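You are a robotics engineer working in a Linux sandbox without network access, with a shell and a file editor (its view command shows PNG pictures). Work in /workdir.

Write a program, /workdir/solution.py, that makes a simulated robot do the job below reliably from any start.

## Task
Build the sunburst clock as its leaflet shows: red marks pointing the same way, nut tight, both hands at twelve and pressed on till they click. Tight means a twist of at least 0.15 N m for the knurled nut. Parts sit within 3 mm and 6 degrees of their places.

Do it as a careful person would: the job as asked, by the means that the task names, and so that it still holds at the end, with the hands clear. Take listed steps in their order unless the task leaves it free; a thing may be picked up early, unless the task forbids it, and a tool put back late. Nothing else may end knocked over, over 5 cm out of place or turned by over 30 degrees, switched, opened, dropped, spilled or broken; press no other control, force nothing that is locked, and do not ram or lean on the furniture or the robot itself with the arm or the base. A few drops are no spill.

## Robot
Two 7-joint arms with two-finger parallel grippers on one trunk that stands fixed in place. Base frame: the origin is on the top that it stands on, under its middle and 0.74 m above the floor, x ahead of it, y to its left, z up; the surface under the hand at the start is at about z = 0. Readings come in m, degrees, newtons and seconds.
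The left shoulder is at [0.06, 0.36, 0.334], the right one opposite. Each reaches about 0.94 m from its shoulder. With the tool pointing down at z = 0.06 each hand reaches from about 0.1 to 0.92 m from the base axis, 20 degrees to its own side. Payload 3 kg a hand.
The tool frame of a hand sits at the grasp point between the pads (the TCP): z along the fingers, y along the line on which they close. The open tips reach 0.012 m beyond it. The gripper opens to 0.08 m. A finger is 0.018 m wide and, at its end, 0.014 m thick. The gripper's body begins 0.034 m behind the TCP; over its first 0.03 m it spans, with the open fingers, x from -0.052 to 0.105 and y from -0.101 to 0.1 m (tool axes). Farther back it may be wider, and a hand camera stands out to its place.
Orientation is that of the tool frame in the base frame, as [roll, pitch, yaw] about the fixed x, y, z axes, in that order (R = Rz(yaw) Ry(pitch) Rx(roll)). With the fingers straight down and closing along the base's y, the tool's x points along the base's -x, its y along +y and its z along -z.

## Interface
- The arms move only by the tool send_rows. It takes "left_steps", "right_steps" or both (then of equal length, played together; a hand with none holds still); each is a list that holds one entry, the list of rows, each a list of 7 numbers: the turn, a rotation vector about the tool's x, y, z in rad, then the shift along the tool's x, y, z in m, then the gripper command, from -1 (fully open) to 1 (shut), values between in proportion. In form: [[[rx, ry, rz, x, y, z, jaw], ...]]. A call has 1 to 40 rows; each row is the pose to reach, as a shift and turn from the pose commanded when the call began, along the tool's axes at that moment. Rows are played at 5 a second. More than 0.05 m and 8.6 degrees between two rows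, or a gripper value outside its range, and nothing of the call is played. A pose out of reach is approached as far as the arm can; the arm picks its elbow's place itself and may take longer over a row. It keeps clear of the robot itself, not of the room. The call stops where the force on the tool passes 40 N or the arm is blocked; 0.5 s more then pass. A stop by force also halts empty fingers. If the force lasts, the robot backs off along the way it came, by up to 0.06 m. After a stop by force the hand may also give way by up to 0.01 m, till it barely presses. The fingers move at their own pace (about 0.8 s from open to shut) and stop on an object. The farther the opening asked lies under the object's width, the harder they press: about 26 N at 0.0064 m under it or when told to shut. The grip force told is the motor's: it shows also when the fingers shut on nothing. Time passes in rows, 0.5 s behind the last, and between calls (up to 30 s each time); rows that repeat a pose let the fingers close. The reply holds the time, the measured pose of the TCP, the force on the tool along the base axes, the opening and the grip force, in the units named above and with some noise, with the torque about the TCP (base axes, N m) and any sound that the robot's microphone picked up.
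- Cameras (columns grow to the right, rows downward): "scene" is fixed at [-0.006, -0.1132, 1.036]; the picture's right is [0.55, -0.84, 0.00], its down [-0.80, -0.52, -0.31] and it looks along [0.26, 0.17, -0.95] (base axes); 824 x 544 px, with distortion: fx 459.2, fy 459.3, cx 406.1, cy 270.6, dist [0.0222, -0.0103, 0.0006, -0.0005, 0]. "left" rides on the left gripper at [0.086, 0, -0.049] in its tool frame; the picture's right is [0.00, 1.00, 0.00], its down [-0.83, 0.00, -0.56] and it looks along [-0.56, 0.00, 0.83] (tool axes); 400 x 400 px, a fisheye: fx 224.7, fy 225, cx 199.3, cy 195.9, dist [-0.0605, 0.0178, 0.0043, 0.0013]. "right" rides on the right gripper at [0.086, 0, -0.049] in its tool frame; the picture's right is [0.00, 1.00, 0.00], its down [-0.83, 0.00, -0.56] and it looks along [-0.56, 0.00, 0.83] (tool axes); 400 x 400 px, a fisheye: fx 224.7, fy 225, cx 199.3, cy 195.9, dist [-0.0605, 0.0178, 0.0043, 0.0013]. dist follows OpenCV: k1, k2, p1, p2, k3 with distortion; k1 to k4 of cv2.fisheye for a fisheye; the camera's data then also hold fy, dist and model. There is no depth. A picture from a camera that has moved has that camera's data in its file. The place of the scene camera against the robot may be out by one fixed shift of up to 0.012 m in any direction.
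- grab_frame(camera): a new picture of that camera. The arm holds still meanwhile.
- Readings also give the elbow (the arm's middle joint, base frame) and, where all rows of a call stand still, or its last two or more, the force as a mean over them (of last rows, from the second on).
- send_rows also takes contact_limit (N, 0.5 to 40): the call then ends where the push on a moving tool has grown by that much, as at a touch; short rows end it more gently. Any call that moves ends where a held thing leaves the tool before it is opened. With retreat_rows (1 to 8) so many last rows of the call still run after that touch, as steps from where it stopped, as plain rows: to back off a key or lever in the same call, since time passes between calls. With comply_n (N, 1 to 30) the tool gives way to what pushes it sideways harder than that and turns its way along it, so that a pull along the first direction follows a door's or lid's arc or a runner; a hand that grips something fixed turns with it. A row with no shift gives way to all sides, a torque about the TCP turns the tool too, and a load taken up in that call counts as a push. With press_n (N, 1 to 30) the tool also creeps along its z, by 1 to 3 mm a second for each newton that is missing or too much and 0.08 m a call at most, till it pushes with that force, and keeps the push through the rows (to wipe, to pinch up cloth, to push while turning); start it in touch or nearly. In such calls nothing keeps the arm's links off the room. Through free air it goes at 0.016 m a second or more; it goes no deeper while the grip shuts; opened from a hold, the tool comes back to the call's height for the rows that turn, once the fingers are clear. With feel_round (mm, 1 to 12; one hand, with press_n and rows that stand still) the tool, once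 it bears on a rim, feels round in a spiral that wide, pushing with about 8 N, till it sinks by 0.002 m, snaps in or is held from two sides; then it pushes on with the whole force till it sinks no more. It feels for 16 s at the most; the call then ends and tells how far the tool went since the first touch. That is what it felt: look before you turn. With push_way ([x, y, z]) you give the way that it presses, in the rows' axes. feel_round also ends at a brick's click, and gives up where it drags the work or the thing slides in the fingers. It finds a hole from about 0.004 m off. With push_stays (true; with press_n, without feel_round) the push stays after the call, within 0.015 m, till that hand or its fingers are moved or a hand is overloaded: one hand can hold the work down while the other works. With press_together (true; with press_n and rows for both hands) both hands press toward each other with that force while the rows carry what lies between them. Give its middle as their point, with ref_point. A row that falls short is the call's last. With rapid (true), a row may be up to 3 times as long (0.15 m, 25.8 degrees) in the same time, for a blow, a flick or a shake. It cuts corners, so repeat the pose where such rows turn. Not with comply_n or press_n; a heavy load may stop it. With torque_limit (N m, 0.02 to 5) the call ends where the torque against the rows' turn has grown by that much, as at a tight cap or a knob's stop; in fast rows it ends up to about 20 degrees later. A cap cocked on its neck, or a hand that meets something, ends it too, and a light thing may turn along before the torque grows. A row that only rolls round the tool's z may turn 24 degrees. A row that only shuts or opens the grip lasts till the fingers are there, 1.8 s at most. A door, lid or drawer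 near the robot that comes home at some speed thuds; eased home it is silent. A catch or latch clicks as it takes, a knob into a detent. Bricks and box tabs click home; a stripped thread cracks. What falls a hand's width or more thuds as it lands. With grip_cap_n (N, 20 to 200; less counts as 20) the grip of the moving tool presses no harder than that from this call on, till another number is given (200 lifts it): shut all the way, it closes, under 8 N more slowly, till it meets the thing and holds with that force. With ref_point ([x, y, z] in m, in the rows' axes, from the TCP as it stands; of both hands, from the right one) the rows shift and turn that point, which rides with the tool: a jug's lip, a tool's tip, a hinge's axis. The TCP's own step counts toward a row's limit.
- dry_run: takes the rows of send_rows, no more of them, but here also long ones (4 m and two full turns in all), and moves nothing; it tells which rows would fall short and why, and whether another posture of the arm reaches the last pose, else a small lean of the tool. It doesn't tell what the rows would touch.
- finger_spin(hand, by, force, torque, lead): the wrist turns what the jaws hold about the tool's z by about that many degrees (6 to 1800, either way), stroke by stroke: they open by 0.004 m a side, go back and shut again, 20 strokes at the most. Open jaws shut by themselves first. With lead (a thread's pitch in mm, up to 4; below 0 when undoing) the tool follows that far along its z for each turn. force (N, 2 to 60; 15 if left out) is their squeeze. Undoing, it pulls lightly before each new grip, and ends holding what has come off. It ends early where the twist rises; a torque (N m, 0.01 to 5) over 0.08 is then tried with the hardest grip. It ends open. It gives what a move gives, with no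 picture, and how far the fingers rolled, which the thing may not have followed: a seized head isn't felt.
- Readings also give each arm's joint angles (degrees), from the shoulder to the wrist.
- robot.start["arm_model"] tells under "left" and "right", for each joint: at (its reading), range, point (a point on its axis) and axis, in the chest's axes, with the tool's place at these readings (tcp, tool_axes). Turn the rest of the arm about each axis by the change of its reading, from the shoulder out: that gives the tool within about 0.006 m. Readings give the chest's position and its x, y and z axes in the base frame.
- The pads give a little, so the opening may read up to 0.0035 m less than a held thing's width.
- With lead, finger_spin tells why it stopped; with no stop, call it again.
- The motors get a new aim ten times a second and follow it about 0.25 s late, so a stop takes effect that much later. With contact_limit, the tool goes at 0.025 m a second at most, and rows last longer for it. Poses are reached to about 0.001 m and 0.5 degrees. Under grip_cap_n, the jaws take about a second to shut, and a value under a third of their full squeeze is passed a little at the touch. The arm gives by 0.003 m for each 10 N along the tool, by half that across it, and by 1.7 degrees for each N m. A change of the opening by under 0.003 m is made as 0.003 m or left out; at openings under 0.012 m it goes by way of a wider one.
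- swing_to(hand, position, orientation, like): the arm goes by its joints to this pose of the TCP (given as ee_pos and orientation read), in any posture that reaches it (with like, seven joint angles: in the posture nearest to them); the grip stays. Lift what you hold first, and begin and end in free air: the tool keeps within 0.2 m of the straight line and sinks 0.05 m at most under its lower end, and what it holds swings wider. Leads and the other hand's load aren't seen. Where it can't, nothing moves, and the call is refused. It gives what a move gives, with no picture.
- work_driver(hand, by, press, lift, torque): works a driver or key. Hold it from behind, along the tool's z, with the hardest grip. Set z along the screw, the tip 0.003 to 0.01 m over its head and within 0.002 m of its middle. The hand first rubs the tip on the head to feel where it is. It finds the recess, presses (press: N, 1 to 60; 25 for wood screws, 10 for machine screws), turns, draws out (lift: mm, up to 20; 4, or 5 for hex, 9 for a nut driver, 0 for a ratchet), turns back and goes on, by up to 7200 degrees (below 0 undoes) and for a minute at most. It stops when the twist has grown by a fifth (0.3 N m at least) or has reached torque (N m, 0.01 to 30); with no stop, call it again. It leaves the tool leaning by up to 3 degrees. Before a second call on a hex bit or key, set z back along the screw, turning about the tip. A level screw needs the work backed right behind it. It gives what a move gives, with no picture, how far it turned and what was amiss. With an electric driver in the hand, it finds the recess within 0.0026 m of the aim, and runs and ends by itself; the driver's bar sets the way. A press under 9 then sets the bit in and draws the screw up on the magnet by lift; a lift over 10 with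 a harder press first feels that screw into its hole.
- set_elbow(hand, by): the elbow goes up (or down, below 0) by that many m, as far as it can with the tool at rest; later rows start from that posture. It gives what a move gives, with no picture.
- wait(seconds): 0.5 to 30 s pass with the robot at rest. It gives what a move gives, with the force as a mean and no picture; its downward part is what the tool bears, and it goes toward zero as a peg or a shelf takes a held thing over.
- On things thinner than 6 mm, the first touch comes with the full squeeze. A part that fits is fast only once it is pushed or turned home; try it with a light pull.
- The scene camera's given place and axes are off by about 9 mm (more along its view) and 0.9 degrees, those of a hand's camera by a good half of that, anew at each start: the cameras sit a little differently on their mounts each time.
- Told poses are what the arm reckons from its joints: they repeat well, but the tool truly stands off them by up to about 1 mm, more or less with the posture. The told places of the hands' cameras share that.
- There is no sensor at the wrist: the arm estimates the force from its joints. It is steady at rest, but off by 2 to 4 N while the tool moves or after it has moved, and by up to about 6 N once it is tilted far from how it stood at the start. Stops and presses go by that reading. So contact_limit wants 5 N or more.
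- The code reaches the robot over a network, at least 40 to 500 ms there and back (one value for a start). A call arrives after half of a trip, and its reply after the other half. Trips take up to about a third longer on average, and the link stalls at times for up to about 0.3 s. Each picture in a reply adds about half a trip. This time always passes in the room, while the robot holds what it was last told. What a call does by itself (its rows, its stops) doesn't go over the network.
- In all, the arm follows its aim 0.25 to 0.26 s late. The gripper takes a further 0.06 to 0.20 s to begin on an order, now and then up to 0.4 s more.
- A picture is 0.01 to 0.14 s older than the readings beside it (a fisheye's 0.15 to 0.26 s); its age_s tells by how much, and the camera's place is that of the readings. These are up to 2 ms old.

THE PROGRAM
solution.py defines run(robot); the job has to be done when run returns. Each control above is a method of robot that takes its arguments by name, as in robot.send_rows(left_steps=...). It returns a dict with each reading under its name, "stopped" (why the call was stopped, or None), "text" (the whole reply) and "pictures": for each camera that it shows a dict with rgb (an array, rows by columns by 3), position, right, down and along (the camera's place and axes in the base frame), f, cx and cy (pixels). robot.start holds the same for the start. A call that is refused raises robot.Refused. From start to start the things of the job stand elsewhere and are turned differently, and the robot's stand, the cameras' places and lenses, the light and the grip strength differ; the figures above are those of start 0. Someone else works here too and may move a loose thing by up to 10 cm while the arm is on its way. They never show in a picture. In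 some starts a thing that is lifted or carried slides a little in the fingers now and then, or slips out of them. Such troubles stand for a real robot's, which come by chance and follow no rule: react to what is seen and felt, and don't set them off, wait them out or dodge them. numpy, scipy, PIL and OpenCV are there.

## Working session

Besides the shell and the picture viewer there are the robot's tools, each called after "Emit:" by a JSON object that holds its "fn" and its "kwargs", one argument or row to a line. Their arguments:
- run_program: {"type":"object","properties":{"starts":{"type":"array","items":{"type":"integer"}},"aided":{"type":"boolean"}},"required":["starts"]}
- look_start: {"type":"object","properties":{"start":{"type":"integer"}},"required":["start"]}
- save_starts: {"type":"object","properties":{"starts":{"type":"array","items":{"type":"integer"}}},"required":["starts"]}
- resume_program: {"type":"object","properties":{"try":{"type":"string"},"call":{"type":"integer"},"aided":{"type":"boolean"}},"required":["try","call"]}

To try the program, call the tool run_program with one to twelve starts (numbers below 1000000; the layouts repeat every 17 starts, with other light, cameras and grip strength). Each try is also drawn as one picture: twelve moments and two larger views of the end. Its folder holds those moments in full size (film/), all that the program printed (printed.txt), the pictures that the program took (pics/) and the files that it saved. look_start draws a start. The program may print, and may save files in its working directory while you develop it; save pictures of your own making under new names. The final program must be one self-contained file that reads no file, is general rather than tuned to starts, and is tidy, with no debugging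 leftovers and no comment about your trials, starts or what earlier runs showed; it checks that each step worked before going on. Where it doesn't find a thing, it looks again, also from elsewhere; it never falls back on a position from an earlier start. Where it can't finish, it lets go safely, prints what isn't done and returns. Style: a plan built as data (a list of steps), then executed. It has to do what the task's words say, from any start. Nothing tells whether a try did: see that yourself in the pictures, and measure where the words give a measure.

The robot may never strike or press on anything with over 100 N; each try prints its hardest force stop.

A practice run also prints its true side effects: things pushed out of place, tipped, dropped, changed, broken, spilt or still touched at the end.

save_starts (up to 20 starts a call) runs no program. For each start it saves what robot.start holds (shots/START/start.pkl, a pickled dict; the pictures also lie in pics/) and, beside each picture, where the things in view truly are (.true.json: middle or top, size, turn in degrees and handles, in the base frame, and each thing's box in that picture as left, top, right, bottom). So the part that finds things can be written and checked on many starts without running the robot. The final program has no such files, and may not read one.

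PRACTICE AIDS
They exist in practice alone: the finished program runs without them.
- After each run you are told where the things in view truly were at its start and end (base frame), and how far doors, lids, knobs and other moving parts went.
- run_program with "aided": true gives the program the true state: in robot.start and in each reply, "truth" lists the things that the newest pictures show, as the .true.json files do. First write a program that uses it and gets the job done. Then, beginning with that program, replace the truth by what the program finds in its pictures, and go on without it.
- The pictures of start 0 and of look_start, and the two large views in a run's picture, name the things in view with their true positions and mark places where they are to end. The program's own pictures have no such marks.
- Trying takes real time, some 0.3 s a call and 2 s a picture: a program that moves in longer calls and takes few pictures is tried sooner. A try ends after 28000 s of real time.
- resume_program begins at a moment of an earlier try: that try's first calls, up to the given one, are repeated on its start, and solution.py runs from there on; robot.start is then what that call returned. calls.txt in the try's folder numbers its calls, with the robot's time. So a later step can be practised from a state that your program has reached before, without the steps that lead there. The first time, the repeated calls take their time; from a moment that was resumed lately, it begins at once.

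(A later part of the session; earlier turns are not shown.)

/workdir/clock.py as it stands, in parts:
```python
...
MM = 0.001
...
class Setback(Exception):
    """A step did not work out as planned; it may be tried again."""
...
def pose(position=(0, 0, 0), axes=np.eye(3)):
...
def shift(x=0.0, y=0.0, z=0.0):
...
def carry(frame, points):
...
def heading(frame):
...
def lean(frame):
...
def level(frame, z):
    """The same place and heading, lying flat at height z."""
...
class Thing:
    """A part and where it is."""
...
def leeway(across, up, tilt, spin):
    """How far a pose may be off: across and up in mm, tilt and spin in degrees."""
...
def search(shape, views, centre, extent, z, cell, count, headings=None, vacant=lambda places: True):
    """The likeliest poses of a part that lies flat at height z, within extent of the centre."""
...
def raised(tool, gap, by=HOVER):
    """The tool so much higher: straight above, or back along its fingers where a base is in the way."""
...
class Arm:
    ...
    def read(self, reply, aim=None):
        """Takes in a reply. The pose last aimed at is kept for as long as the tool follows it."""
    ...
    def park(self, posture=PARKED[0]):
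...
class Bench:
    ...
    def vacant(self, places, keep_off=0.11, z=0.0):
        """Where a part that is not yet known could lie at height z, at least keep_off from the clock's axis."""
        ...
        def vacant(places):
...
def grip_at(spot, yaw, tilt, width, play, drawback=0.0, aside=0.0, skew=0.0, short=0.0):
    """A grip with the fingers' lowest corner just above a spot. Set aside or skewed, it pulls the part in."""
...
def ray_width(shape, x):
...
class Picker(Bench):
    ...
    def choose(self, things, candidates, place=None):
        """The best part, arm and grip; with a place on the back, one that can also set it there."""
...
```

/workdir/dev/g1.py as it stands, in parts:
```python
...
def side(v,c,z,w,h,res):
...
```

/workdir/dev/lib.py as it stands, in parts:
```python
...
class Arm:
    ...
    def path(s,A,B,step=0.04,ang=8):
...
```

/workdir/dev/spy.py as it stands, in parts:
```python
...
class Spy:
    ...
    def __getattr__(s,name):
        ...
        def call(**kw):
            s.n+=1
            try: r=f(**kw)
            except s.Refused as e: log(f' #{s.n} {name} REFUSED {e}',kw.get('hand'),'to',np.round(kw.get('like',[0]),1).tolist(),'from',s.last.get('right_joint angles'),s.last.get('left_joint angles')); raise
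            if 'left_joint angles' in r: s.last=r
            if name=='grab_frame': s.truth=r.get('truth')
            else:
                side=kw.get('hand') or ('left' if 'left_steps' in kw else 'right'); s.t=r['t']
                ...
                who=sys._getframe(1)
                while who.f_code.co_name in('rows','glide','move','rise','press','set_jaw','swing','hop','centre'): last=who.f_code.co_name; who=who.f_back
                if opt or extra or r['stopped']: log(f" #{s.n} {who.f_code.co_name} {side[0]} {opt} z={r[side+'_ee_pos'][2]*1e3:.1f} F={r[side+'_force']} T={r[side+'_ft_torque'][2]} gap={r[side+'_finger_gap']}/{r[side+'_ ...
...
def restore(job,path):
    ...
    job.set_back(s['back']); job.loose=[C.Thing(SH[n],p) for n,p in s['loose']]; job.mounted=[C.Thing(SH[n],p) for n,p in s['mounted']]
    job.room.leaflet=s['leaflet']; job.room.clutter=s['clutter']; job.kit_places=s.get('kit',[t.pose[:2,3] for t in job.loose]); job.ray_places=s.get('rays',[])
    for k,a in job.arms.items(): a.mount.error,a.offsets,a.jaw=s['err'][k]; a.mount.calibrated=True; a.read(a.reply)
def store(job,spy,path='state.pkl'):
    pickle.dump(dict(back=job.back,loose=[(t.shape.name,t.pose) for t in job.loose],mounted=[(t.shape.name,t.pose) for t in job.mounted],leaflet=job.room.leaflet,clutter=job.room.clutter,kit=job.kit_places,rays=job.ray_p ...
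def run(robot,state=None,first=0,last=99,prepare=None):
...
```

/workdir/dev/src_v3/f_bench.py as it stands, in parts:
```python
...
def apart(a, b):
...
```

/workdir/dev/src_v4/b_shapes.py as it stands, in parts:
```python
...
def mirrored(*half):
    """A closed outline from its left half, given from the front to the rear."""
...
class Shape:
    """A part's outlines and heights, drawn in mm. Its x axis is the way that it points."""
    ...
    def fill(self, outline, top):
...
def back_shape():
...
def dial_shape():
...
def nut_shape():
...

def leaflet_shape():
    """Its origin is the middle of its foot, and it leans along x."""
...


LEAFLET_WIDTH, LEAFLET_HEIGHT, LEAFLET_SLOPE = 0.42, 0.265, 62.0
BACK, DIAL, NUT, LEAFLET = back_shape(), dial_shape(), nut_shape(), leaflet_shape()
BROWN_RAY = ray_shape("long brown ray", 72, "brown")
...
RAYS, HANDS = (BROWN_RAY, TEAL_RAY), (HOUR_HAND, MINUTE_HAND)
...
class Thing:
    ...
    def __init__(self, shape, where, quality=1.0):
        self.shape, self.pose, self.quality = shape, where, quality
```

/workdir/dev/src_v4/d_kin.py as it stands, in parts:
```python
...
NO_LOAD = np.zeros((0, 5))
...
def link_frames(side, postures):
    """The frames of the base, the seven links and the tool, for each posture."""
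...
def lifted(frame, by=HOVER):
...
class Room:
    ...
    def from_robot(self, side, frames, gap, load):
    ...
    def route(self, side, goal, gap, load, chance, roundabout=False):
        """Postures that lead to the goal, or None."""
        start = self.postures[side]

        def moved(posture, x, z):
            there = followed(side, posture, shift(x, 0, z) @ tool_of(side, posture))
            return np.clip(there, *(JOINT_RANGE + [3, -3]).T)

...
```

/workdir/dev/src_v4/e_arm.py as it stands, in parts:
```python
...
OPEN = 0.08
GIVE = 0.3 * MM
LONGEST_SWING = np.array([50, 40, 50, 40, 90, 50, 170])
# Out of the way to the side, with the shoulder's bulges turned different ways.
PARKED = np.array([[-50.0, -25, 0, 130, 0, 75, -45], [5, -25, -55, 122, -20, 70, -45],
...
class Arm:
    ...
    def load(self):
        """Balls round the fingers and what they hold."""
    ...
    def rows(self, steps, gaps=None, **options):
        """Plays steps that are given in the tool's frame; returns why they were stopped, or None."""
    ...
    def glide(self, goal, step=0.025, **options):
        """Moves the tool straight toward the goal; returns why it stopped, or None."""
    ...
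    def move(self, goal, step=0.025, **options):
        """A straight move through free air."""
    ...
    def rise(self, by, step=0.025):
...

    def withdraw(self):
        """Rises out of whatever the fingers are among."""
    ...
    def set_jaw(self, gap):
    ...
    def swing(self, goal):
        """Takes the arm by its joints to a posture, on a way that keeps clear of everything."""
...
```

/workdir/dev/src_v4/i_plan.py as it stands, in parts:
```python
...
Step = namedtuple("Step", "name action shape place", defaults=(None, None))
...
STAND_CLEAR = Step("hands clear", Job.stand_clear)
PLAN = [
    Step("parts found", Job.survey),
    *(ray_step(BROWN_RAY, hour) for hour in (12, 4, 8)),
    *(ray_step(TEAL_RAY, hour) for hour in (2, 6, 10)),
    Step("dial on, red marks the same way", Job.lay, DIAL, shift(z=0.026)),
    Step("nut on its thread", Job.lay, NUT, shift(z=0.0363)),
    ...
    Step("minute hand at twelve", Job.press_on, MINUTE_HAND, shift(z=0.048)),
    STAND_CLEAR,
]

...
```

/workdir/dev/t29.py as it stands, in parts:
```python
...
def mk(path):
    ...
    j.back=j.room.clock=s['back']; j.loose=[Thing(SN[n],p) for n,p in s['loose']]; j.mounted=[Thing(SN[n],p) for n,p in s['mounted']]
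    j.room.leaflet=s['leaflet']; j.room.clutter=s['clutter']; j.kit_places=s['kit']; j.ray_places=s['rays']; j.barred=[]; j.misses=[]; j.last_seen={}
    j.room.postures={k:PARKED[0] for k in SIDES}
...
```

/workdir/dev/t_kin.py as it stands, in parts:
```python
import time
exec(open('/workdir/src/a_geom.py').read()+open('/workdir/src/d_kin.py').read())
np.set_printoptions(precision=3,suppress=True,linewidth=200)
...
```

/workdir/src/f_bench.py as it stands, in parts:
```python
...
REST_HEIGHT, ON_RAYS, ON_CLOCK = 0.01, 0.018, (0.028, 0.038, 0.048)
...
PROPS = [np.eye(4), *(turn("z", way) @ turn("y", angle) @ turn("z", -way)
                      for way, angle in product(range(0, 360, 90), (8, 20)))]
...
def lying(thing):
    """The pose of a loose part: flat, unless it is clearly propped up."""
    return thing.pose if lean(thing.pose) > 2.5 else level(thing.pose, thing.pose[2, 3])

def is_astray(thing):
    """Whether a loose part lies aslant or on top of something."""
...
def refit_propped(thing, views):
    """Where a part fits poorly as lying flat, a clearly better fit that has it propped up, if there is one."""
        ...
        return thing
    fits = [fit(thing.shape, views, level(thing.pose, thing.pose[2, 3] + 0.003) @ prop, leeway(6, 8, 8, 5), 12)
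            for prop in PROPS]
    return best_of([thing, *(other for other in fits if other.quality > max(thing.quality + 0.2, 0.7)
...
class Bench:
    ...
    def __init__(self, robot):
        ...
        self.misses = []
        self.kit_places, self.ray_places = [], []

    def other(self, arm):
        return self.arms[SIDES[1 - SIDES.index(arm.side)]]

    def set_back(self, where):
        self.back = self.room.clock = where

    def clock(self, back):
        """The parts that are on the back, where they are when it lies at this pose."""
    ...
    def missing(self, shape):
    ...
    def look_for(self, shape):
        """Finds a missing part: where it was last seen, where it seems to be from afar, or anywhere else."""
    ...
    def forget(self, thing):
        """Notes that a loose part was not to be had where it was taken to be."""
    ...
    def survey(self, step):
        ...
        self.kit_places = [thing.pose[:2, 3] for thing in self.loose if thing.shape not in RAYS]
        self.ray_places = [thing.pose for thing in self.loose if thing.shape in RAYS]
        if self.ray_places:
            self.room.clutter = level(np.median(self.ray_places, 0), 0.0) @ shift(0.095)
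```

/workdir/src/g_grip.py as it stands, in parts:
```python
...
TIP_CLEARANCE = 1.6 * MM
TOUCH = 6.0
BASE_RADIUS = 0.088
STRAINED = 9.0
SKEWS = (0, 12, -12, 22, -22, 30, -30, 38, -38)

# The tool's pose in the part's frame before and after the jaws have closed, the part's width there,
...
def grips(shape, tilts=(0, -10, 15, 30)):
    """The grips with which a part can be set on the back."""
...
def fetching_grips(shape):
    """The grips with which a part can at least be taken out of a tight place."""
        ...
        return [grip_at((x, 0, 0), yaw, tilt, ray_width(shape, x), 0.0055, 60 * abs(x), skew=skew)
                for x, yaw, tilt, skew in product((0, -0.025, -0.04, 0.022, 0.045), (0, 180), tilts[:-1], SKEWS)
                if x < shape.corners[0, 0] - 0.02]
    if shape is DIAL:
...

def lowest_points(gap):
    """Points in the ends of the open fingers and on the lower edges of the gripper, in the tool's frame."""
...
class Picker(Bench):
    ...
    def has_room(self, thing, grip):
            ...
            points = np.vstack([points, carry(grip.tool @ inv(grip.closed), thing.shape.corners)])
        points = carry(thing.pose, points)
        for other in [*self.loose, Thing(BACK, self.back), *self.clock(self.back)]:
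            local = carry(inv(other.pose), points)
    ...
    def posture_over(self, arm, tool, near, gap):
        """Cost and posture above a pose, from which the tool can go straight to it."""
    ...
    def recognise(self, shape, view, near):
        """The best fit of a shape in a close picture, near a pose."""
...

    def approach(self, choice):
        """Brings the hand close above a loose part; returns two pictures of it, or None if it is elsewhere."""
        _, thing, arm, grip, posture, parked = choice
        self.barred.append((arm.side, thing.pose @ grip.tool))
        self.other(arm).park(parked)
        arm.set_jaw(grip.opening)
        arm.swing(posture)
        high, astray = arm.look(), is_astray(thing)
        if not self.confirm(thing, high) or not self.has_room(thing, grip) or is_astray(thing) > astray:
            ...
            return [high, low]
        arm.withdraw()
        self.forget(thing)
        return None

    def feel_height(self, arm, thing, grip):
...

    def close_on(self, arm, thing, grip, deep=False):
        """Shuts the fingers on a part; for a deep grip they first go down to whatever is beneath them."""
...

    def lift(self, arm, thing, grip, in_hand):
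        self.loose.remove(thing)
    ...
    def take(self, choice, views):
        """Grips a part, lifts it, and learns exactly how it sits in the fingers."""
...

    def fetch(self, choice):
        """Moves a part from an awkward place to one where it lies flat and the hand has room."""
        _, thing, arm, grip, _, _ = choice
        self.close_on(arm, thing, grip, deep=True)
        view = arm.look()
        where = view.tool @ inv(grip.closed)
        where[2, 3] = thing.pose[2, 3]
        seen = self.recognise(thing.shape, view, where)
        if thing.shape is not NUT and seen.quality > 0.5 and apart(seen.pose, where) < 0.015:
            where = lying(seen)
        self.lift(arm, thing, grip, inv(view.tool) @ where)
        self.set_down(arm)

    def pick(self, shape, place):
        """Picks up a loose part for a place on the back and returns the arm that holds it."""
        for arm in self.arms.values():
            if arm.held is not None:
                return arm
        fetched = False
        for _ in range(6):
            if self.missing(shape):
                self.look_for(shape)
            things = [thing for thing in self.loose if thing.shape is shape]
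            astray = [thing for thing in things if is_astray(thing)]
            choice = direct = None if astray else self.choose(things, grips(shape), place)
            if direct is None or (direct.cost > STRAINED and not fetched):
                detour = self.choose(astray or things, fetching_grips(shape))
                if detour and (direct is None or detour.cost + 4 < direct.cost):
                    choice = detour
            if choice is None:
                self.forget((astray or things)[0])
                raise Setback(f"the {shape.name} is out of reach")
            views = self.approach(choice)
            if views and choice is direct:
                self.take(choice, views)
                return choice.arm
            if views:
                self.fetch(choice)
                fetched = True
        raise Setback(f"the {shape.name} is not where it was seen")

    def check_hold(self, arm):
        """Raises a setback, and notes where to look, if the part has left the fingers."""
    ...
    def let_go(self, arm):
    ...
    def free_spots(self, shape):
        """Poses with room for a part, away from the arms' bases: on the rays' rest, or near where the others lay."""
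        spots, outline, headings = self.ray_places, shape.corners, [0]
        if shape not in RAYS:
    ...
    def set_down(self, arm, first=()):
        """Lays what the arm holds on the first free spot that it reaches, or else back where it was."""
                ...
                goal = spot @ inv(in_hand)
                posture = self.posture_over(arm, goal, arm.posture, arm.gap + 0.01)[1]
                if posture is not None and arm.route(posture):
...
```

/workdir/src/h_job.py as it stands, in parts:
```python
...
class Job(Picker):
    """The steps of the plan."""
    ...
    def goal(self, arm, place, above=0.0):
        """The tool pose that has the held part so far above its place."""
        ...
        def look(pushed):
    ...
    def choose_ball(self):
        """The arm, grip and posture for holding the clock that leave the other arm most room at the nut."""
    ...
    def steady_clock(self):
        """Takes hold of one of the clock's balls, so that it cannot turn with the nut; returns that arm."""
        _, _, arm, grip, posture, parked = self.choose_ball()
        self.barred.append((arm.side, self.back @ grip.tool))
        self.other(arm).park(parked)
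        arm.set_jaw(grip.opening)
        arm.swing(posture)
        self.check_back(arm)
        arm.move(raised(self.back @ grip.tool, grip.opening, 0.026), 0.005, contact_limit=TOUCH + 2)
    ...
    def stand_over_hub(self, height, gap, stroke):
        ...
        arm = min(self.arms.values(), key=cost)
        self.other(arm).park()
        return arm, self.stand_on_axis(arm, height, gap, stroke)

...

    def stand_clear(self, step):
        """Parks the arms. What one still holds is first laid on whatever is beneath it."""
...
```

View /workdir/dev/v.png

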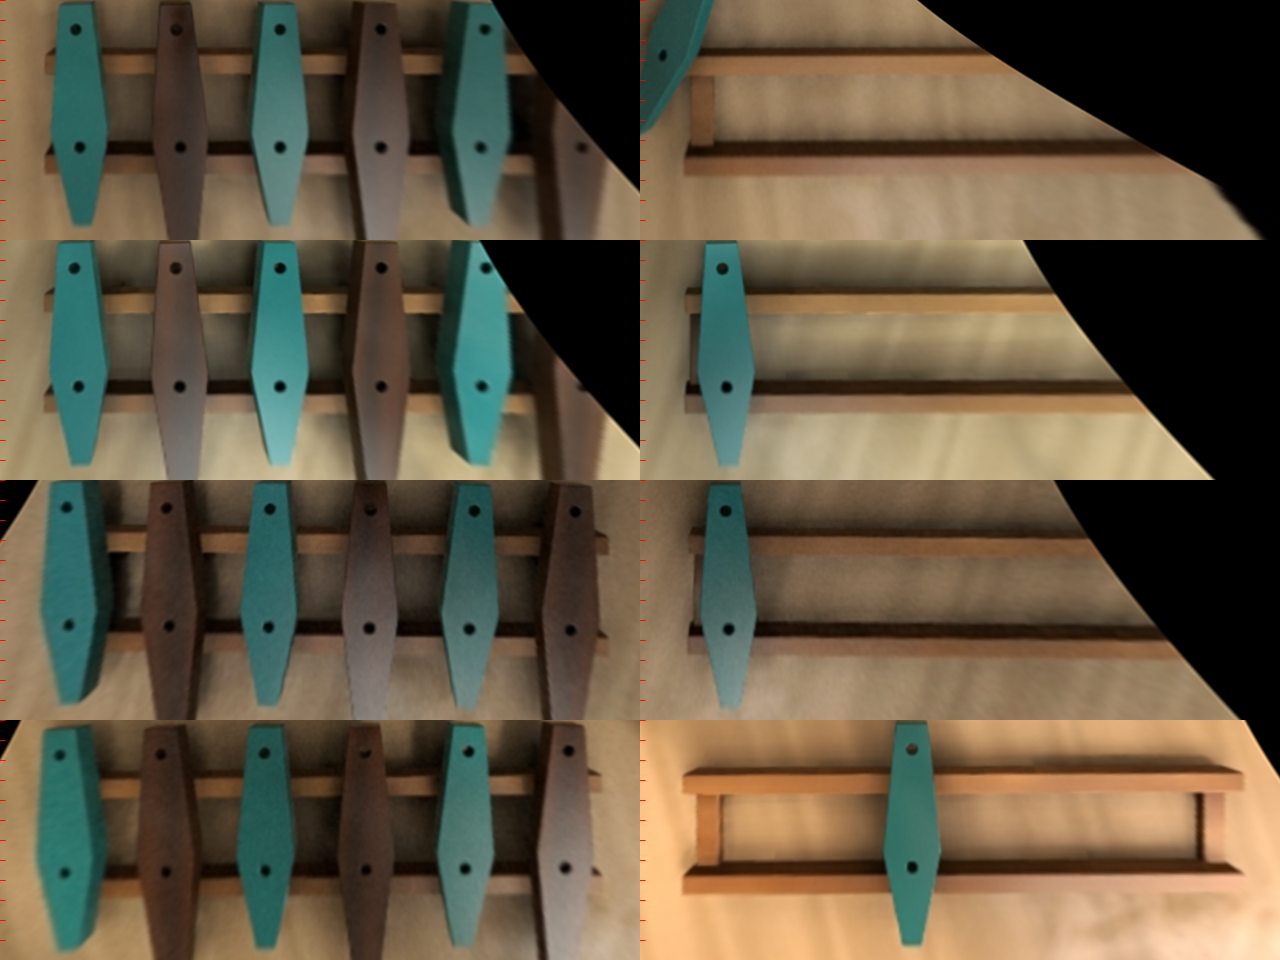

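```bash
cd /workdir; cat > dev/t33.py <<'E'
import sys; sys.path[:0]=['/workdir','/workdir/dev']
from t29 import *
import glob
seen={}
for p in sorted(glob.glob('/workdir/runs/05[013]_start*/state0.pkl')): seen[int(p.split('start')[1].split('/')[0])%17]=p
for lay,p in sorted(seen.items()):
    j=mk(p); rays=[t for t in j.loose if t.shape in RAYS]; P=[t.pose for t in rays]; mid=level(np.mean(P,0),0); out=[]
    for s in (0,.02,.04,.06,.08,.1):
        w=[]
        for t,q in zip(rays,P): t.pose=shift(*(-s*mid[:3,1]))@q
        ends=sorted(rays,key=lambda t:t.pose[:3,3]@mid[:3,1])
        for t in (ends[0],ends[-1]):
            cs=[]
            for x in (0,-.025):
                c=j.choose([t],[grip_at((x,0,0),yaw,0,ray_width(t.shape,x),.0055) for yaw in (0,180)]); cs.append(f'{c.cost:.1f}{c.arm.side[0]}' if c else '-')
            w.append('/'.join(cs))
        L=j.loose; j.loose=[t for t in L if t.shape not in RAYS]
        ok=all(j.vacant(carry(t.pose,t.shape.corners)[:,:2],.145).all() for t in rays); j.loose=L
        out.append(f"{s*1e3:.0f}:{w[0]} {w[1]}{'' if ok else ' X'}")
        if '-' not in w[1] and float(w[1].split('/')[0][:-1])<2.5: break
    print(lay,len(rays),mid[:2,3].round(2),round(heading(mid)),' | '.join(out),flush=True)
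E
time python dev/t33.py
```

```text
0 6 [0.28 0.26] 91 0:2.6l/2.6r -/- | 20:3.2l/2.5l -/5.0r | 40:3.2l/2.4l -/4.3r | 60:3.2l/2.4l -/3.5r | 80:3.2l/2.4l 2.9r/2.2r | 100:3.2l/2.4l 2.3r/1.9r
1 6 [0.36 0.42] 100 0:1.8l/2.0l -/- | 20:2.5l/2.4l 7.3l/6.4r | 40:2.3l/2.4l 4.8l/4.9l | 60:2.1l/2.4l 4.0l/4.0l | 80:2.0l/2.4l 3.9l/3.9l | 100:1.9l/2.4l 4.0l/4.0l
2 6 [0.38 0.31] 91 0:1.7l/1.8l 4.7r/3.0r | 20:1.7l/1.7l 3.6r/2.6r | 40:1.7l/1.7l 3.2r/2.5r | 60:1.7l/1.7l 2.9r/2.5r | 80:2.2l/2.2l 2.7r/2.5r | 100:-/2.5l 2.7r/2.5r
3 6 [0.36 0.35] 103 0:1.9l/1.9l -/4.0r | 20:1.8l/1.8l 5.3r/3.5r | 40:1.7l/1.8l 4.4r/3.3r | 60:1.8l/2.0l 4.2l/3.1r | 80:1.7l/2.4l 4.0l/2.9r | 100:1.8l/2.4l 3.5r/2.8r
4 6 [0.35 0.24] 81 0:2.0l/2.3l 3.3r/2.5r | 20:3.0l/2.8l 2.3r/2.0r
5 6 [0.32 0.33] 82 0:1.9l/1.9l -/- | 20:1.8l/1.8l -/- | 40:2.4l/2.3l -/- | 60:-/- -/- | 80:-/- 4.6r/3.8r | 100:-/- 4.2r/3.2r
6 6 [0.39 0.37] 103 0:1.7l/1.8l 5.1r/4.3r | 20:1.7l/1.8l 4.6r/4.1r | 40:1.8l/2.3l 4.0l/3.7r | 60:1.7l/2.3l 4.0l/3.3r | 80:1.7l/2.3l 3.9r/3.1r | 100:1.8l/2.3l 3.2l/3.1l
7 6 [0.44 0.25] 106 0:2.0l/2.4l 1.9r/1.8r
8 6 [0.45 0.24] 88 0:2.2l/2.3l 2.1r/2.1r
9 6 [0.38 0.35] 79 0:1.7l/1.7l 6.5r/- | 20:2.2l/2.0l 5.2r/5.1r | 40:-/2.4l 4.3l/4.4r | 60:-/2.4l 4.0l/4.0l | 80:-/2.4l 4.0l/3.3r | 100:-/2.4l 3.5r/2.9r
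10 6 [0.36 0.37] 100 0:1.8l/1.8l -/- | 20:1.7l/1.8l -/5.3r | 40:1.7l/1.7l 5.0r/4.4r | 60:1.7l/1.7l 4.3l/4.1l | 80:1.7l/2.0l 4.0l/3.7r | 100:1.7l/2.3l 4.0l/3.3r
11 6 [0.32 0.18] 110 0:2.0l/2.3l -/- X | 20:2.0l/2.5l -/- | 40:1.9l/2.2l -/- | 60:1.9l/2.0l -/- X | 80:2.0l/1.9l -/- X | 100:2.0l/1.9l -/- X
12 6 [0.28 0.03] 107 0:1.6r/1.6r 3.2r/2.0l | 20:1.6r/1.6r 2.1r/1.9r
13 6 [0.39 0.26] 104 0:2.0l/2.1l 1.9r/1.8r
14 6 [0.39 0.23] 73 0:1.7l/1.8l 2.3r/2.0r
16 6 [0.31 0.18] 90 0:1.9r/2.0r 1.9r/1.8r
real	0m21.067s
user	0m19.340s
sys	0m1.705s
```

```bash
cd /workdir; cat > dev/t34.py <<'E'
import glob,re,collections,numpy as np
S=collections.defaultdict(list)
for p in sorted(glob.glob('/workdir/runs/0[45]*_start*/log.txt')):
    L=open(p).read().split('\n'); ch=[]
    for i,l in enumerate(L):
        if l.startswith('choice'): ch=(ch if L[i-1].startswith('choice') else [])+[l]
        m=re.search(r'close_on (\w) ',l)
        if m and ' take ' in L[i-1] and ch and ch[0].startswith('choice ('):
            name=re.search(r'take (.*) q=',L[i-1]).group(1)
            c=re.search(r'yaw (\S+) tilt (\S+) x (\S+)',ch[0]); n=re.search(r'take .* q=(\S+) .*d=\[(.*?)\]',L[i+1])
            key=('ray' if 'ray' in name else 'hand' if 'hand' in name else name, int(c.group(2)), abs(int(c.group(3))) if 'ray' in name else 0)
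            S[key].append((float(n.group(1)),np.hypot(*map(float,n.group(2).split()[:2]))) if n else (0,99))
for k,v in sorted(S.items()):
    v=np.array(v); print(k,len(v),'q min',v[:,0].min(),'shift med %.1f'%np.median(v[:,1]),'worst',np.sort(v[:,1])[-3:].round(1))
E
python dev/t34.py
```

```text
('dial', 0, 0) 33 q min 0.0 shift med 0.9 worst [99. 99. 99.]
('hand', 0, 0) 56 q min 0.0 shift med 1.0 worst [99. 99. 99.]
('hand', 10, 0) 7 q min 0.0 shift med 0.6 worst [ 1.   1.4 99. ]
('hand', 15, 0) 2 q min 0.0 shift med 49.8 worst [ 0.5 99. ]
('nut', 0, 0) 32 q min 0.0 shift med 1.2 worst [99. 99. 99.]
('ray', 0, 0) 201 q min 0.0 shift med 0.4 worst [99. 99. 99.]
('ray', 0, 25) 10 q min 0.63 shift med 0.6 worst [0.9 0.9 1. ]
('ray', 0, 43) 4 q min 0.79 shift med 0.4 worst [0.2 0.6 1.2]
('ray', 10, 43) 5 q min 0.51 shift med 0.7 worst [0.7 0.7 0.8]
('ray', 15, 44) 1 q min 0.79 shift med 0.1 worst [0.]
```

```bash
cd /workdir; cp -r src dev/src_v5; python - <<'E'
import re
def sub(p,a,b,n=1):
    s=open(p).read(); assert s.count(a)>=1,(p,a); assert n is None or s.count(a)==n,(p,a,s.count(a)); open(p,'w').write(s.replace(a,b))
# shapes
sub('src/b_shapes.py','''def leaflet_shape():''','''def rest_shape():
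    """The rays lie across its two bars, with their origins on its y axis."""
    shape = Shape("rays' rest", 5, 145)
    for x in (-33, 17):
        shape.fill(mirrored((x + 10, 140), (x, 140)), 10)
    return shape


def leaflet_shape():''')
sub('src/b_shapes.py','''BACK, DIAL, NUT, LEAFLET = back_shape(), dial_shape(), nut_shape(), leaflet_shape()''','''BACK, DIAL, NUT, REST, LEAFLET = back_shape(), dial_shape(), nut_shape(), rest_shape(), leaflet_shape()''')
sub('src/b_shapes.py','''        self.shape, self.pose, self.quality = shape, where, quality
''','''        self.shape, self.pose, self.quality = shape, where, quality

    @property
    def flat(self):
        return level(self.pose, self.pose[2, 3])
''')
# kin
sub('src/d_kin.py','''        start = self.postures[side]

        def moved(''','''        start = self.postures[side]
        if self.from_robot(side, link_frames(side, goal[None]), gap, NO_LOAD)[0] < 0:
            return None

        def moved(''')
# bench
sub('src/f_bench.py','''    return thing.pose if lean(thing.pose) > 2.5 else level(thing.pose, thing.pose[2, 3])''','''    return thing.pose if lean(thing.pose) > 2.5 else thing.flat''')
sub('src/f_bench.py','''    fits = [fit(thing.shape, views, level(thing.pose, thing.pose[2, 3] + 0.003) @ prop, leeway(6, 8, 8, 5), 12)
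            for prop in PROPS]''','''    fits = [fit(thing.shape, views, lifted(thing.flat, 0.003) @ prop, leeway(6, 8, 8, 5), 12) for prop in PROPS]''')
sub('src/f_bench.py','''        self.kit_places, self.ray_places = [], []

''','''        self.kit_places, self.ray_places = [], []
        self.rest = self.rest_home = None

''')
sub('src/f_bench.py','''    def set_back(self, where):''','''    def make_way(self, arm, posture=PARKED[0]):
        """Parks the other arm; this one steps aside first if it stands in the way of that."""
        try:
            self.other(arm).park(posture)
        except Setback:
            arm.park()
            self.other(arm).park(posture)

    def set_back(self, where):''')
sub('src/f_bench.py','''        self.other(arm).park()
''','''        self.make_way(arm)
''',3)
sub('src/f_bench.py','''        self.ray_places = [thing.pose for thing in self.loose if thing.shape in RAYS]
        if self.ray_places:
            self.room.clutter = level(np.median(self.ray_places, 0), 0.0) @ shift(0.095)
''','''        rays = [thing.pose for thing in self.loose if thing.shape in RAYS]
        if len(rays) < 3:
            raise Setback("the rays were not found")
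        self.rest = self.rest_home = level(np.median(rays, 0), 0.0)
        self.ray_places = [inv(self.rest) @ ray for ray in rays]
        self.room.clutter = self.rest @ shift(0.095)
''')
sub('src/h_job.py','''        self.other(arm).park()
''','''        self.make_way(arm)
''',1)
E
grep -n "park(" src/*.py; grep -n "thing.pose @ grip\|self.back @ grip" src/*.py
```

```text
src/e_arm.py:160:    def park(self, posture=PARKED[0]):
src/f_bench.py:77:            self.other(arm).park(posture)
src/f_bench.py:79:            arm.park()
src/f_bench.py:80:            self.other(arm).park(posture)
src/g_grip.py:147:        self.other(arm).park(parked)
src/h_job.py:217:        self.other(arm).park(parked)
src/h_job.py:353:            arm.park()
src/g_grip.py:101:            tool = thing.pose @ grip.tool
src/g_grip.py:146:        self.barred.append((arm.side, thing.pose @ grip.tool))
src/g_grip.py:155:        arm.move(raised(thing.pose @ grip.tool, grip.opening, 0.016), 0.005, contact_limit=TOUCH + 2)
src/g_grip.py:167:        arm.move(lifted(thing.pose @ grip.tool, 2 * MM), 0.003, contact_limit=TOUCH + 1)
src/g_grip.py:168:        arm.glide(lifted(thing.pose @ grip.tool, -4 * MM), 0.7 * MM, contact_limit=TOUCH)
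src/g_grip.py:178:        arm.move(thing.pose @ grip.tool, 0.002, contact_limit=TOUCH + 1)
src/g_grip.py:179:        if deep and arm.glide(lifted(thing.pose @ grip.tool, -5 * MM), 0.7 * MM, contact_limit=TOUCH):
src/h_job.py:200:            tool = self.back @ grip.tool
src/h_job.py:216:        self.barred.append((arm.side, self.back @ grip.tool))
src/h_job.py:221:        arm.move(raised(self.back @ grip.tool, grip.opening, 0.026), 0.005, contact_limit=TOUCH + 2)
```

```bash
cd /workdir; python - <<'E'
def sub(p,a,b,n=1):
    s=open(p).read(); assert s.count(a)>=1,(p,a); assert n is None or s.count(a)==n,(p,a,s.count(a)); open(p,'w').write(s.replace(a,b))
F='src/f_bench.py'; G='src/g_grip.py'; H='src/h_job.py'; E='src/e_arm.py'
sub(F,'''        if len(rays) < 3:
            raise Setback("the rays were not found")
        self.rest = self.rest_home = level(np.median(rays, 0), 0.0)
        self.ray_places = [inv(self.rest) @ ray for ray in rays]
        self.room.clutter = self.rest @ shift(0.095)
''','''        if rays:
            self.rest = self.rest_home = level(np.median(rays, 0), 0.0)
            self.ray_places = [inv(self.rest) @ ray for ray in rays]
            self.room.clutter = self.rest @ shift(0.095)
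''')
sub(F,'''    def clock(self, back):''','''    def on_rest(self, thing):
        if self.rest is None:
            return False
        x, y, z = (inv(self.rest) @ thing.pose)[:3, 3]
        return abs(x) < 0.03 and abs(y) < 0.14 and z > REST_HEIGHT / 2

    def set_rest(self, where):
        """Takes the rays' rest to stand there, with all that lies on it."""
        for thing in filter(self.on_rest, self.loose):
            thing.pose = where @ inv(self.rest) @ thing.pose
        self.rest = where

    def clock(self, back):''')
sub(E,'''    def withdraw(self):''','''    def sink(self, goal):
        """Goes down toward the goal, and stays just clear of whatever it meets on the way."""
        if self.glide(goal, 0.7 * MM, contact_limit=TOUCH):
            self.rise(0.5 * MM)

    def withdraw(self):''')
sub(E,'''GIVE = 0.3 * MM
''','''GIVE = 0.3 * MM
TOUCH = 6.0
''')
sub(G,'''TOUCH = 6.0
BASE_RADIUS''','''DEEP = 8 * MM
BASE_RADIUS''')
sub(G,'''SKEWS = (0, 12, -12, 22, -22, 30, -30, 38, -38)
''','''SKEWS = (0, 12, -12, 22, -22, 30, -30)
''')
sub(G,'''                for x, yaw, tilt, skew in product((0, -0.025, -0.04, 0.022, 0.045), (0, 180), tilts[:-1], SKEWS)
                if x < shape.corners[0, 0] - 0.02]''','''                for x, yaw, tilt, skew in product((-0.005, -0.025, -0.046, 0.022, 0.045), (0, 180), tilts[:-1], SKEWS)
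                if x < shape.corners[0, 0] - 0.02]''')
sub(G,'''def lowest_points(gap):''','''REST_GRIPS = [grip_at((-0.028, y, 0), yaw, 0, 0.01, 0.024)
              for y, yaw in product((-0.07, -0.0235, 0.0235, 0.07), (90, -90))]
# How far the rays' rest may be slid along its bars, and the room that it takes with the rays on it.
REST_OFFSETS = np.linspace(-0.1, 0.1, 11)
REST_OUTLINE = np.array(list(product((-0.06, 0.072), np.linspace(-0.14, 0.14, 9), [0])))


def lowest_points(gap):''')
sub(G,'''        points = carry(thing.pose, points)
''','''        points = carry(thing.flat, points)
''')
sub(G,'thing.pose @ grip.tool','thing.flat @ grip.tool',None)
sub(G,'''    def approach(self, choice):
        """Brings the hand close above a loose part; returns two pictures of it, or None if it is elsewhere."""
        _, thing, arm, grip, posture, parked = choice
        self.barred.append((arm.side, thing.flat @ grip.tool))
        self.other(arm).park(parked)
        arm.set_jaw(grip.opening)
        arm.swing(posture)
''','''    def hover(self, choice):
        """Brings the open hand over the chosen grip."""
        _, thing, arm, grip, posture, parked = choice
        self.barred.append((arm.side, thing.flat @ grip.tool))
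        self.make_way(arm, parked)
        arm.set_jaw(grip.opening)
        arm.swing(posture)

    def approach(self, choice):
        """Brings the hand close above a loose part; returns two pictures of it, or None if it is elsewhere."""
        _, thing, arm, grip, _, _ = choice
        self.hover(choice)
''')
s=open(G).read()
a=s.index('    def close_on('); b=s.index('    def lift(')
s=s[:a]+'''    def shut_on(self, arm, thing, grip):
        arm.set_jaw(0.0)
        if not -(0.007 if thing.shape in RAYS else 0.004) < arm.gap - grip.width < 0.003:
            raise Setback(f"the fingers did not close well on the {thing.shape.name}")

    def close_on(self, arm, thing, grip):
        arm.move(thing.flat @ grip.tool, 0.002, contact_limit=TOUCH + 1)
        self.shut_on(arm, thing, grip)

'''+s[b:]
a=s.index('    def fetch('); b=s.index('    def check_hold(')
s=s[:a]+'''    def fetch(self, choice):
        """Moves a part from an awkward place to one where it lies flat and the hand has room."""
        _, thing, arm, grip, _, _ = choice
        tool = thing.flat @ grip.tool
        arm.move(lifted(tool, 3 * MM), 0.002, contact_limit=TOUCH + 1)
        if not np.allclose(grip.tool, grip.closed):
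            # The fingers first draw the part in between them, without squeezing it.
            arm.sink(tool)
            arm.jaw = grip.width + 0.0055
            gaps = [*np.arange(grip.width + 0.002, grip.opening, 0.0031)[::-1], arm.jaw]
            arm.rows([np.eye(4)] * len(gaps), gaps)
        arm.sink(lifted(tool, -DEEP))
        self.shut_on(arm, thing, grip)
        view = arm.look()
        where = level(view.tool @ inv(grip.closed), thing.pose[2, 3])
        seen = refit_propped(self.recognise(thing.shape, view, where), [view])
        if thing.shape is not NUT and seen.quality > 0.5 and apart(seen.pose, where) < 0.03:
            where = lying(seen)
        self.lift(arm, thing, grip, inv(view.tool) @ where)
        self.set_down(arm)

    def better_rest(self, rays, place):
        """A pose of the rays' rest at which one of these can be taken from it without strain, or None."""
        rays, actual, options = list(filter(self.on_rest, rays)), self.rest, []
        for offset in REST_OFFSETS if rays else ():
            self.set_rest(self.rest_home @ shift(y=offset))
            has_place = self.vacant(carry(self.rest, REST_OUTLINE)[:, :2], 0.145, ON_RAYS).all()
            choice = has_place and self.choose(rays, grips(rays[0].shape, [0]), place)
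            if choice and choice.cost < STRAINED:
                options.append((choice.cost + 20 * abs(offset), self.rest))
        self.set_rest(actual)
        return min(options, key=lambda option: option[0])[1] if options else None

    def slide_rest(self, goal):
        """Takes the rays' rest by one of its bars and slides it, with what lies on it."""
        choice = self.choose([Thing(REST, self.rest)], REST_GRIPS, inv(self.back) @ goal)
        if choice is None:
            raise Setback("the rays' rest is out of reach")
        _, rest, arm, grip, _, _ = choice
        self.hover(choice)
        arm.move(raised(self.rest @ grip.tool, grip.opening, 0.02), 0.005, contact_limit=TOUCH + 2)
        self.close_on(arm, rest, grip)
        start = arm.tool
        arm.glide(goal @ grip.tool, 0.004, contact_limit=TOUCH + 4)
        self.set_rest(shift(*(arm.tool - start)[:2, 3]) @ self.rest)
        self.let_go(arm)
        if apart(self.rest, goal) > 0.005:
            raise Setback("the rays' rest does not slide")

    def pick(self, shape, place):
        """Picks up a loose part for a place on the back and returns the arm that holds it."""
        for arm in self.arms.values():
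            if arm.held is not None:
                return arm
        moved = False
        for _ in range(7):
            if self.missing(shape):
                self.look_for(shape)
            things = [thing for thing in self.loose if thing.shape is shape]
            astray = [thing for thing in things if is_astray(thing)]
            choice = direct = None if astray else self.choose(things, grips(shape), place)
            if direct is None or (direct.cost > STRAINED and not moved):
                rest = None if astray or len(self.barred) > 2 else self.better_rest(things, place)
                if rest is not None:
                    self.slide_rest(rest)
                    moved = True
                    continue
                detour = self.choose(astray or things, fetching_grips(shape))
                if detour and (direct is None or detour.cost + 4 < direct.cost):
                    choice = detour
            if choice is None:
                self.forget((astray or things)[0])
                raise Setback(f"the {shape.name} is out of reach")
            views = self.approach(choice)
            if views and choice is direct:
                self.take(choice, views)
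                return choice.arm
            if views:
                self.fetch(choice)
                moved = True
        raise Setback(f"the {shape.name} is not where it was seen")

'''+s[b:]
open(G,'w').write(s)
sub(G,'''        spots, outline, headings = self.ray_places, shape.corners, [0]''','''        spots, outline, headings = [self.rest @ place for place in self.ray_places], shape.corners, [0]''')
sub(G,'''                posture = self.posture_over(arm, goal, arm.posture, arm.gap + 0.01)[1]''','''                posture = self.posture_over(arm, lifted(goal, DEEP), arm.posture, arm.gap + 0.01)[1]''')
sub(H,'''        _, _, arm, grip, posture, parked = self.choose_ball()
        self.barred.append((arm.side, self.back @ grip.tool))
        self.other(arm).park(parked)
        arm.set_jaw(grip.opening)
        arm.swing(posture)
''','''        _, _, arm, grip, _, _ = choice = self.choose_ball()
        self.hover(choice)
''')
sub(H,'''    def stand_clear(self, step):''','''    def put_rest_back(self, step):
        if self.rest is not None and apart(self.rest, self.rest_home) > 0.005:
            self.slide_rest(self.rest_home)

    def stand_clear(self, step):''')
sub(H,'''            arm.withdraw()
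            arm.park()
''','''            arm.withdraw()
        for arm in self.arms.values():
            self.make_way(arm)
''')
sub('src/i_plan.py','''    STAND_CLEAR,
]''','''    Step("rays' rest in its place", Job.put_rest_back),
    STAND_CLEAR,
]''')
# dev helpers
sub('dev/spy.py',"job.ray_places=s.get('rays',[])","job.ray_places=s.get('rays',[])\n    if 'rest' in s: job.rest,job.rest_home=s['rest']\n    else: job.rest=job.rest_home=C.level(np.median(job.ray_places,0),0.); job.ray_places=[C.inv(job.rest)@p for p in job.ray_places]")
sub('dev/spy.py',"rays=job.ray_places,","rays=job.ray_places,rest=(job.rest,job.rest_home),")
sub('dev/spy.py',"in('rows','glide',","in('sink','rows','glide',")
sub('dev/t29.py',"j.barred=[];","j.barred=[]; j.rest,j.rest_home=s.get('rest') or [level(np.median(j.ray_places,0),0.)]*2; j.ray_places=[p if 'rest' in s else inv(j.rest)@p for p in j.ray_places];")
E
bash dev/build.sh; cat > dev/t35.py <<'E'
# offline: plays the ray steps' planning for each layout
import sys; sys.path[:0]=['/workdir','/workdir/dev']
from t29 import *
import glob,clock
seen={}
for p in sorted(glob.glob('/workdir/runs/0[45]*_start*/state0.pkl')):
    if 'rays' in pickle.load(open(p,'rb')): seen[int(p.split('start')[1].split('/')[0])%17]=p
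for lay,p in sorted(seen.items()):
    j=mk(p); out=[]; t0=time.time()
    for step in clock.PLAN[1:7]:
        things=[t for t in j.loose if t.shape is step.shape]; c=j.choose(things,grips(step.shape),step.place); tag=''
        if c is None or c.cost>STRAINED:
            r=j.better_rest(things,step.place); tag=f"[{c and round(c.cost,1)}"
            if r is not None:
                g=j.choose([Thing(REST,j.rest)],REST_GRIPS,inv(j.back)@r); tag+=f" slide {(inv(j.rest_home)@r)[1,3]*1e3:.0f} {g and (g.arm.side[0],round(g.cost,1))}"
                j.set_rest(r); c=j.choose(things,grips(step.shape),step.place)
            tag+=']'
        if c is None: out.append(tag+'NONE'); break
        out.append(f"{tag}{c.arm.side[0]}{c.cost:.1f}"+(f"(x{c.grip.tool[0,3]*1e3:.0f} t{180-lean(c.grip.tool):.0f})" if c.grip.drawback>1 else ''))
        j.loose.remove(c.thing); j.mounted.append(Thing(step.shape,step.place))
    if apart(j.rest,j.rest_home)>.005: g=j.choose([Thing(REST,j.rest)],REST_GRIPS,inv(j.back)@j.rest_home); out.append(f"home {g and (g.arm.side[0],round(g.cost,1))}")
    print(lay,' '.join(out),round(time.time()-t0),'s',flush=True)
E
python dev/t35.py
```

```text
0 r3.4 r3.0 r8.5(x-43 t0) r2.9 l3.2 r7.2(x-25 t0) 2 s
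1 l2.5 l5.0 [None slide -60 ('l', np.float64(4.3))]l7.3 l2.5 l5.1 l5.3 home ('l', np.float64(3.7)) 15 s
2 l2.7 r3.5 r5.3(x-25 t0) l2.8 r3.8 r3.9 2 s
3 l4.5 r4.5 r6.4(x-25 t0) l2.5 l3.9 r5.1 4 s
4 l2.9 r2.8 r4.0 l3.0 r2.7 r2.8 1 s
5 l3.2 r5.3 [None slide -100 ('l', np.float64(3.6))]r5.0 l2.6 r3.8 [None slide 0 ('l', np.float64(3.6))]l2.6 9 s
6 l2.5 r4.9 r6.0 l2.5 l3.8 l5.3 4 s
7 r2.6 l3.1 r3.0 l2.9 r2.9 l3.1 1 s
8 l2.5 l3.0 r2.8 l2.7 r3.0 l2.9 1 s
9 l2.5 r4.5 r7.4 l2.4 r4.4 r5.6 4 s
10 l2.7 l4.9 [10.2 slide -40 ('l', np.float64(3.2))]r5.9 l2.4 l3.8 l5.1 home ('l', np.float64(3.2)) 8 s
11 l2.9 r3.0 r3.5 l3.3 r3.2 [None]NONE 1 s
12 r2.3 r4.9 l4.1 r2.8 l3.0 r2.4 3 s
13 r2.7 r2.9 l4.7(x-25 t0) r2.7 l2.8 r3.4 1 s
14 r2.8 l2.4 r5.3(x-25 t0) l2.5 l2.8 r3.2 2 s
15 l3.9 r5.0 [12.0 slide -100 ('l', np.float64(3.7))]r4.8 l2.8 r3.9 l2.8 home ('l', np.float64(3.7)) 6 s
16 l4.0 r2.6 r2.5 l3.3 r2.4 r2.5 2 s
```

```bash
cd /workdir; cat > solution.py <<'E'
import sys; sys.path[:0]=['/workdir','/workdir/dev']; import spy
def run(robot): spy.run(robot)
E
```

```text
(no output)
```

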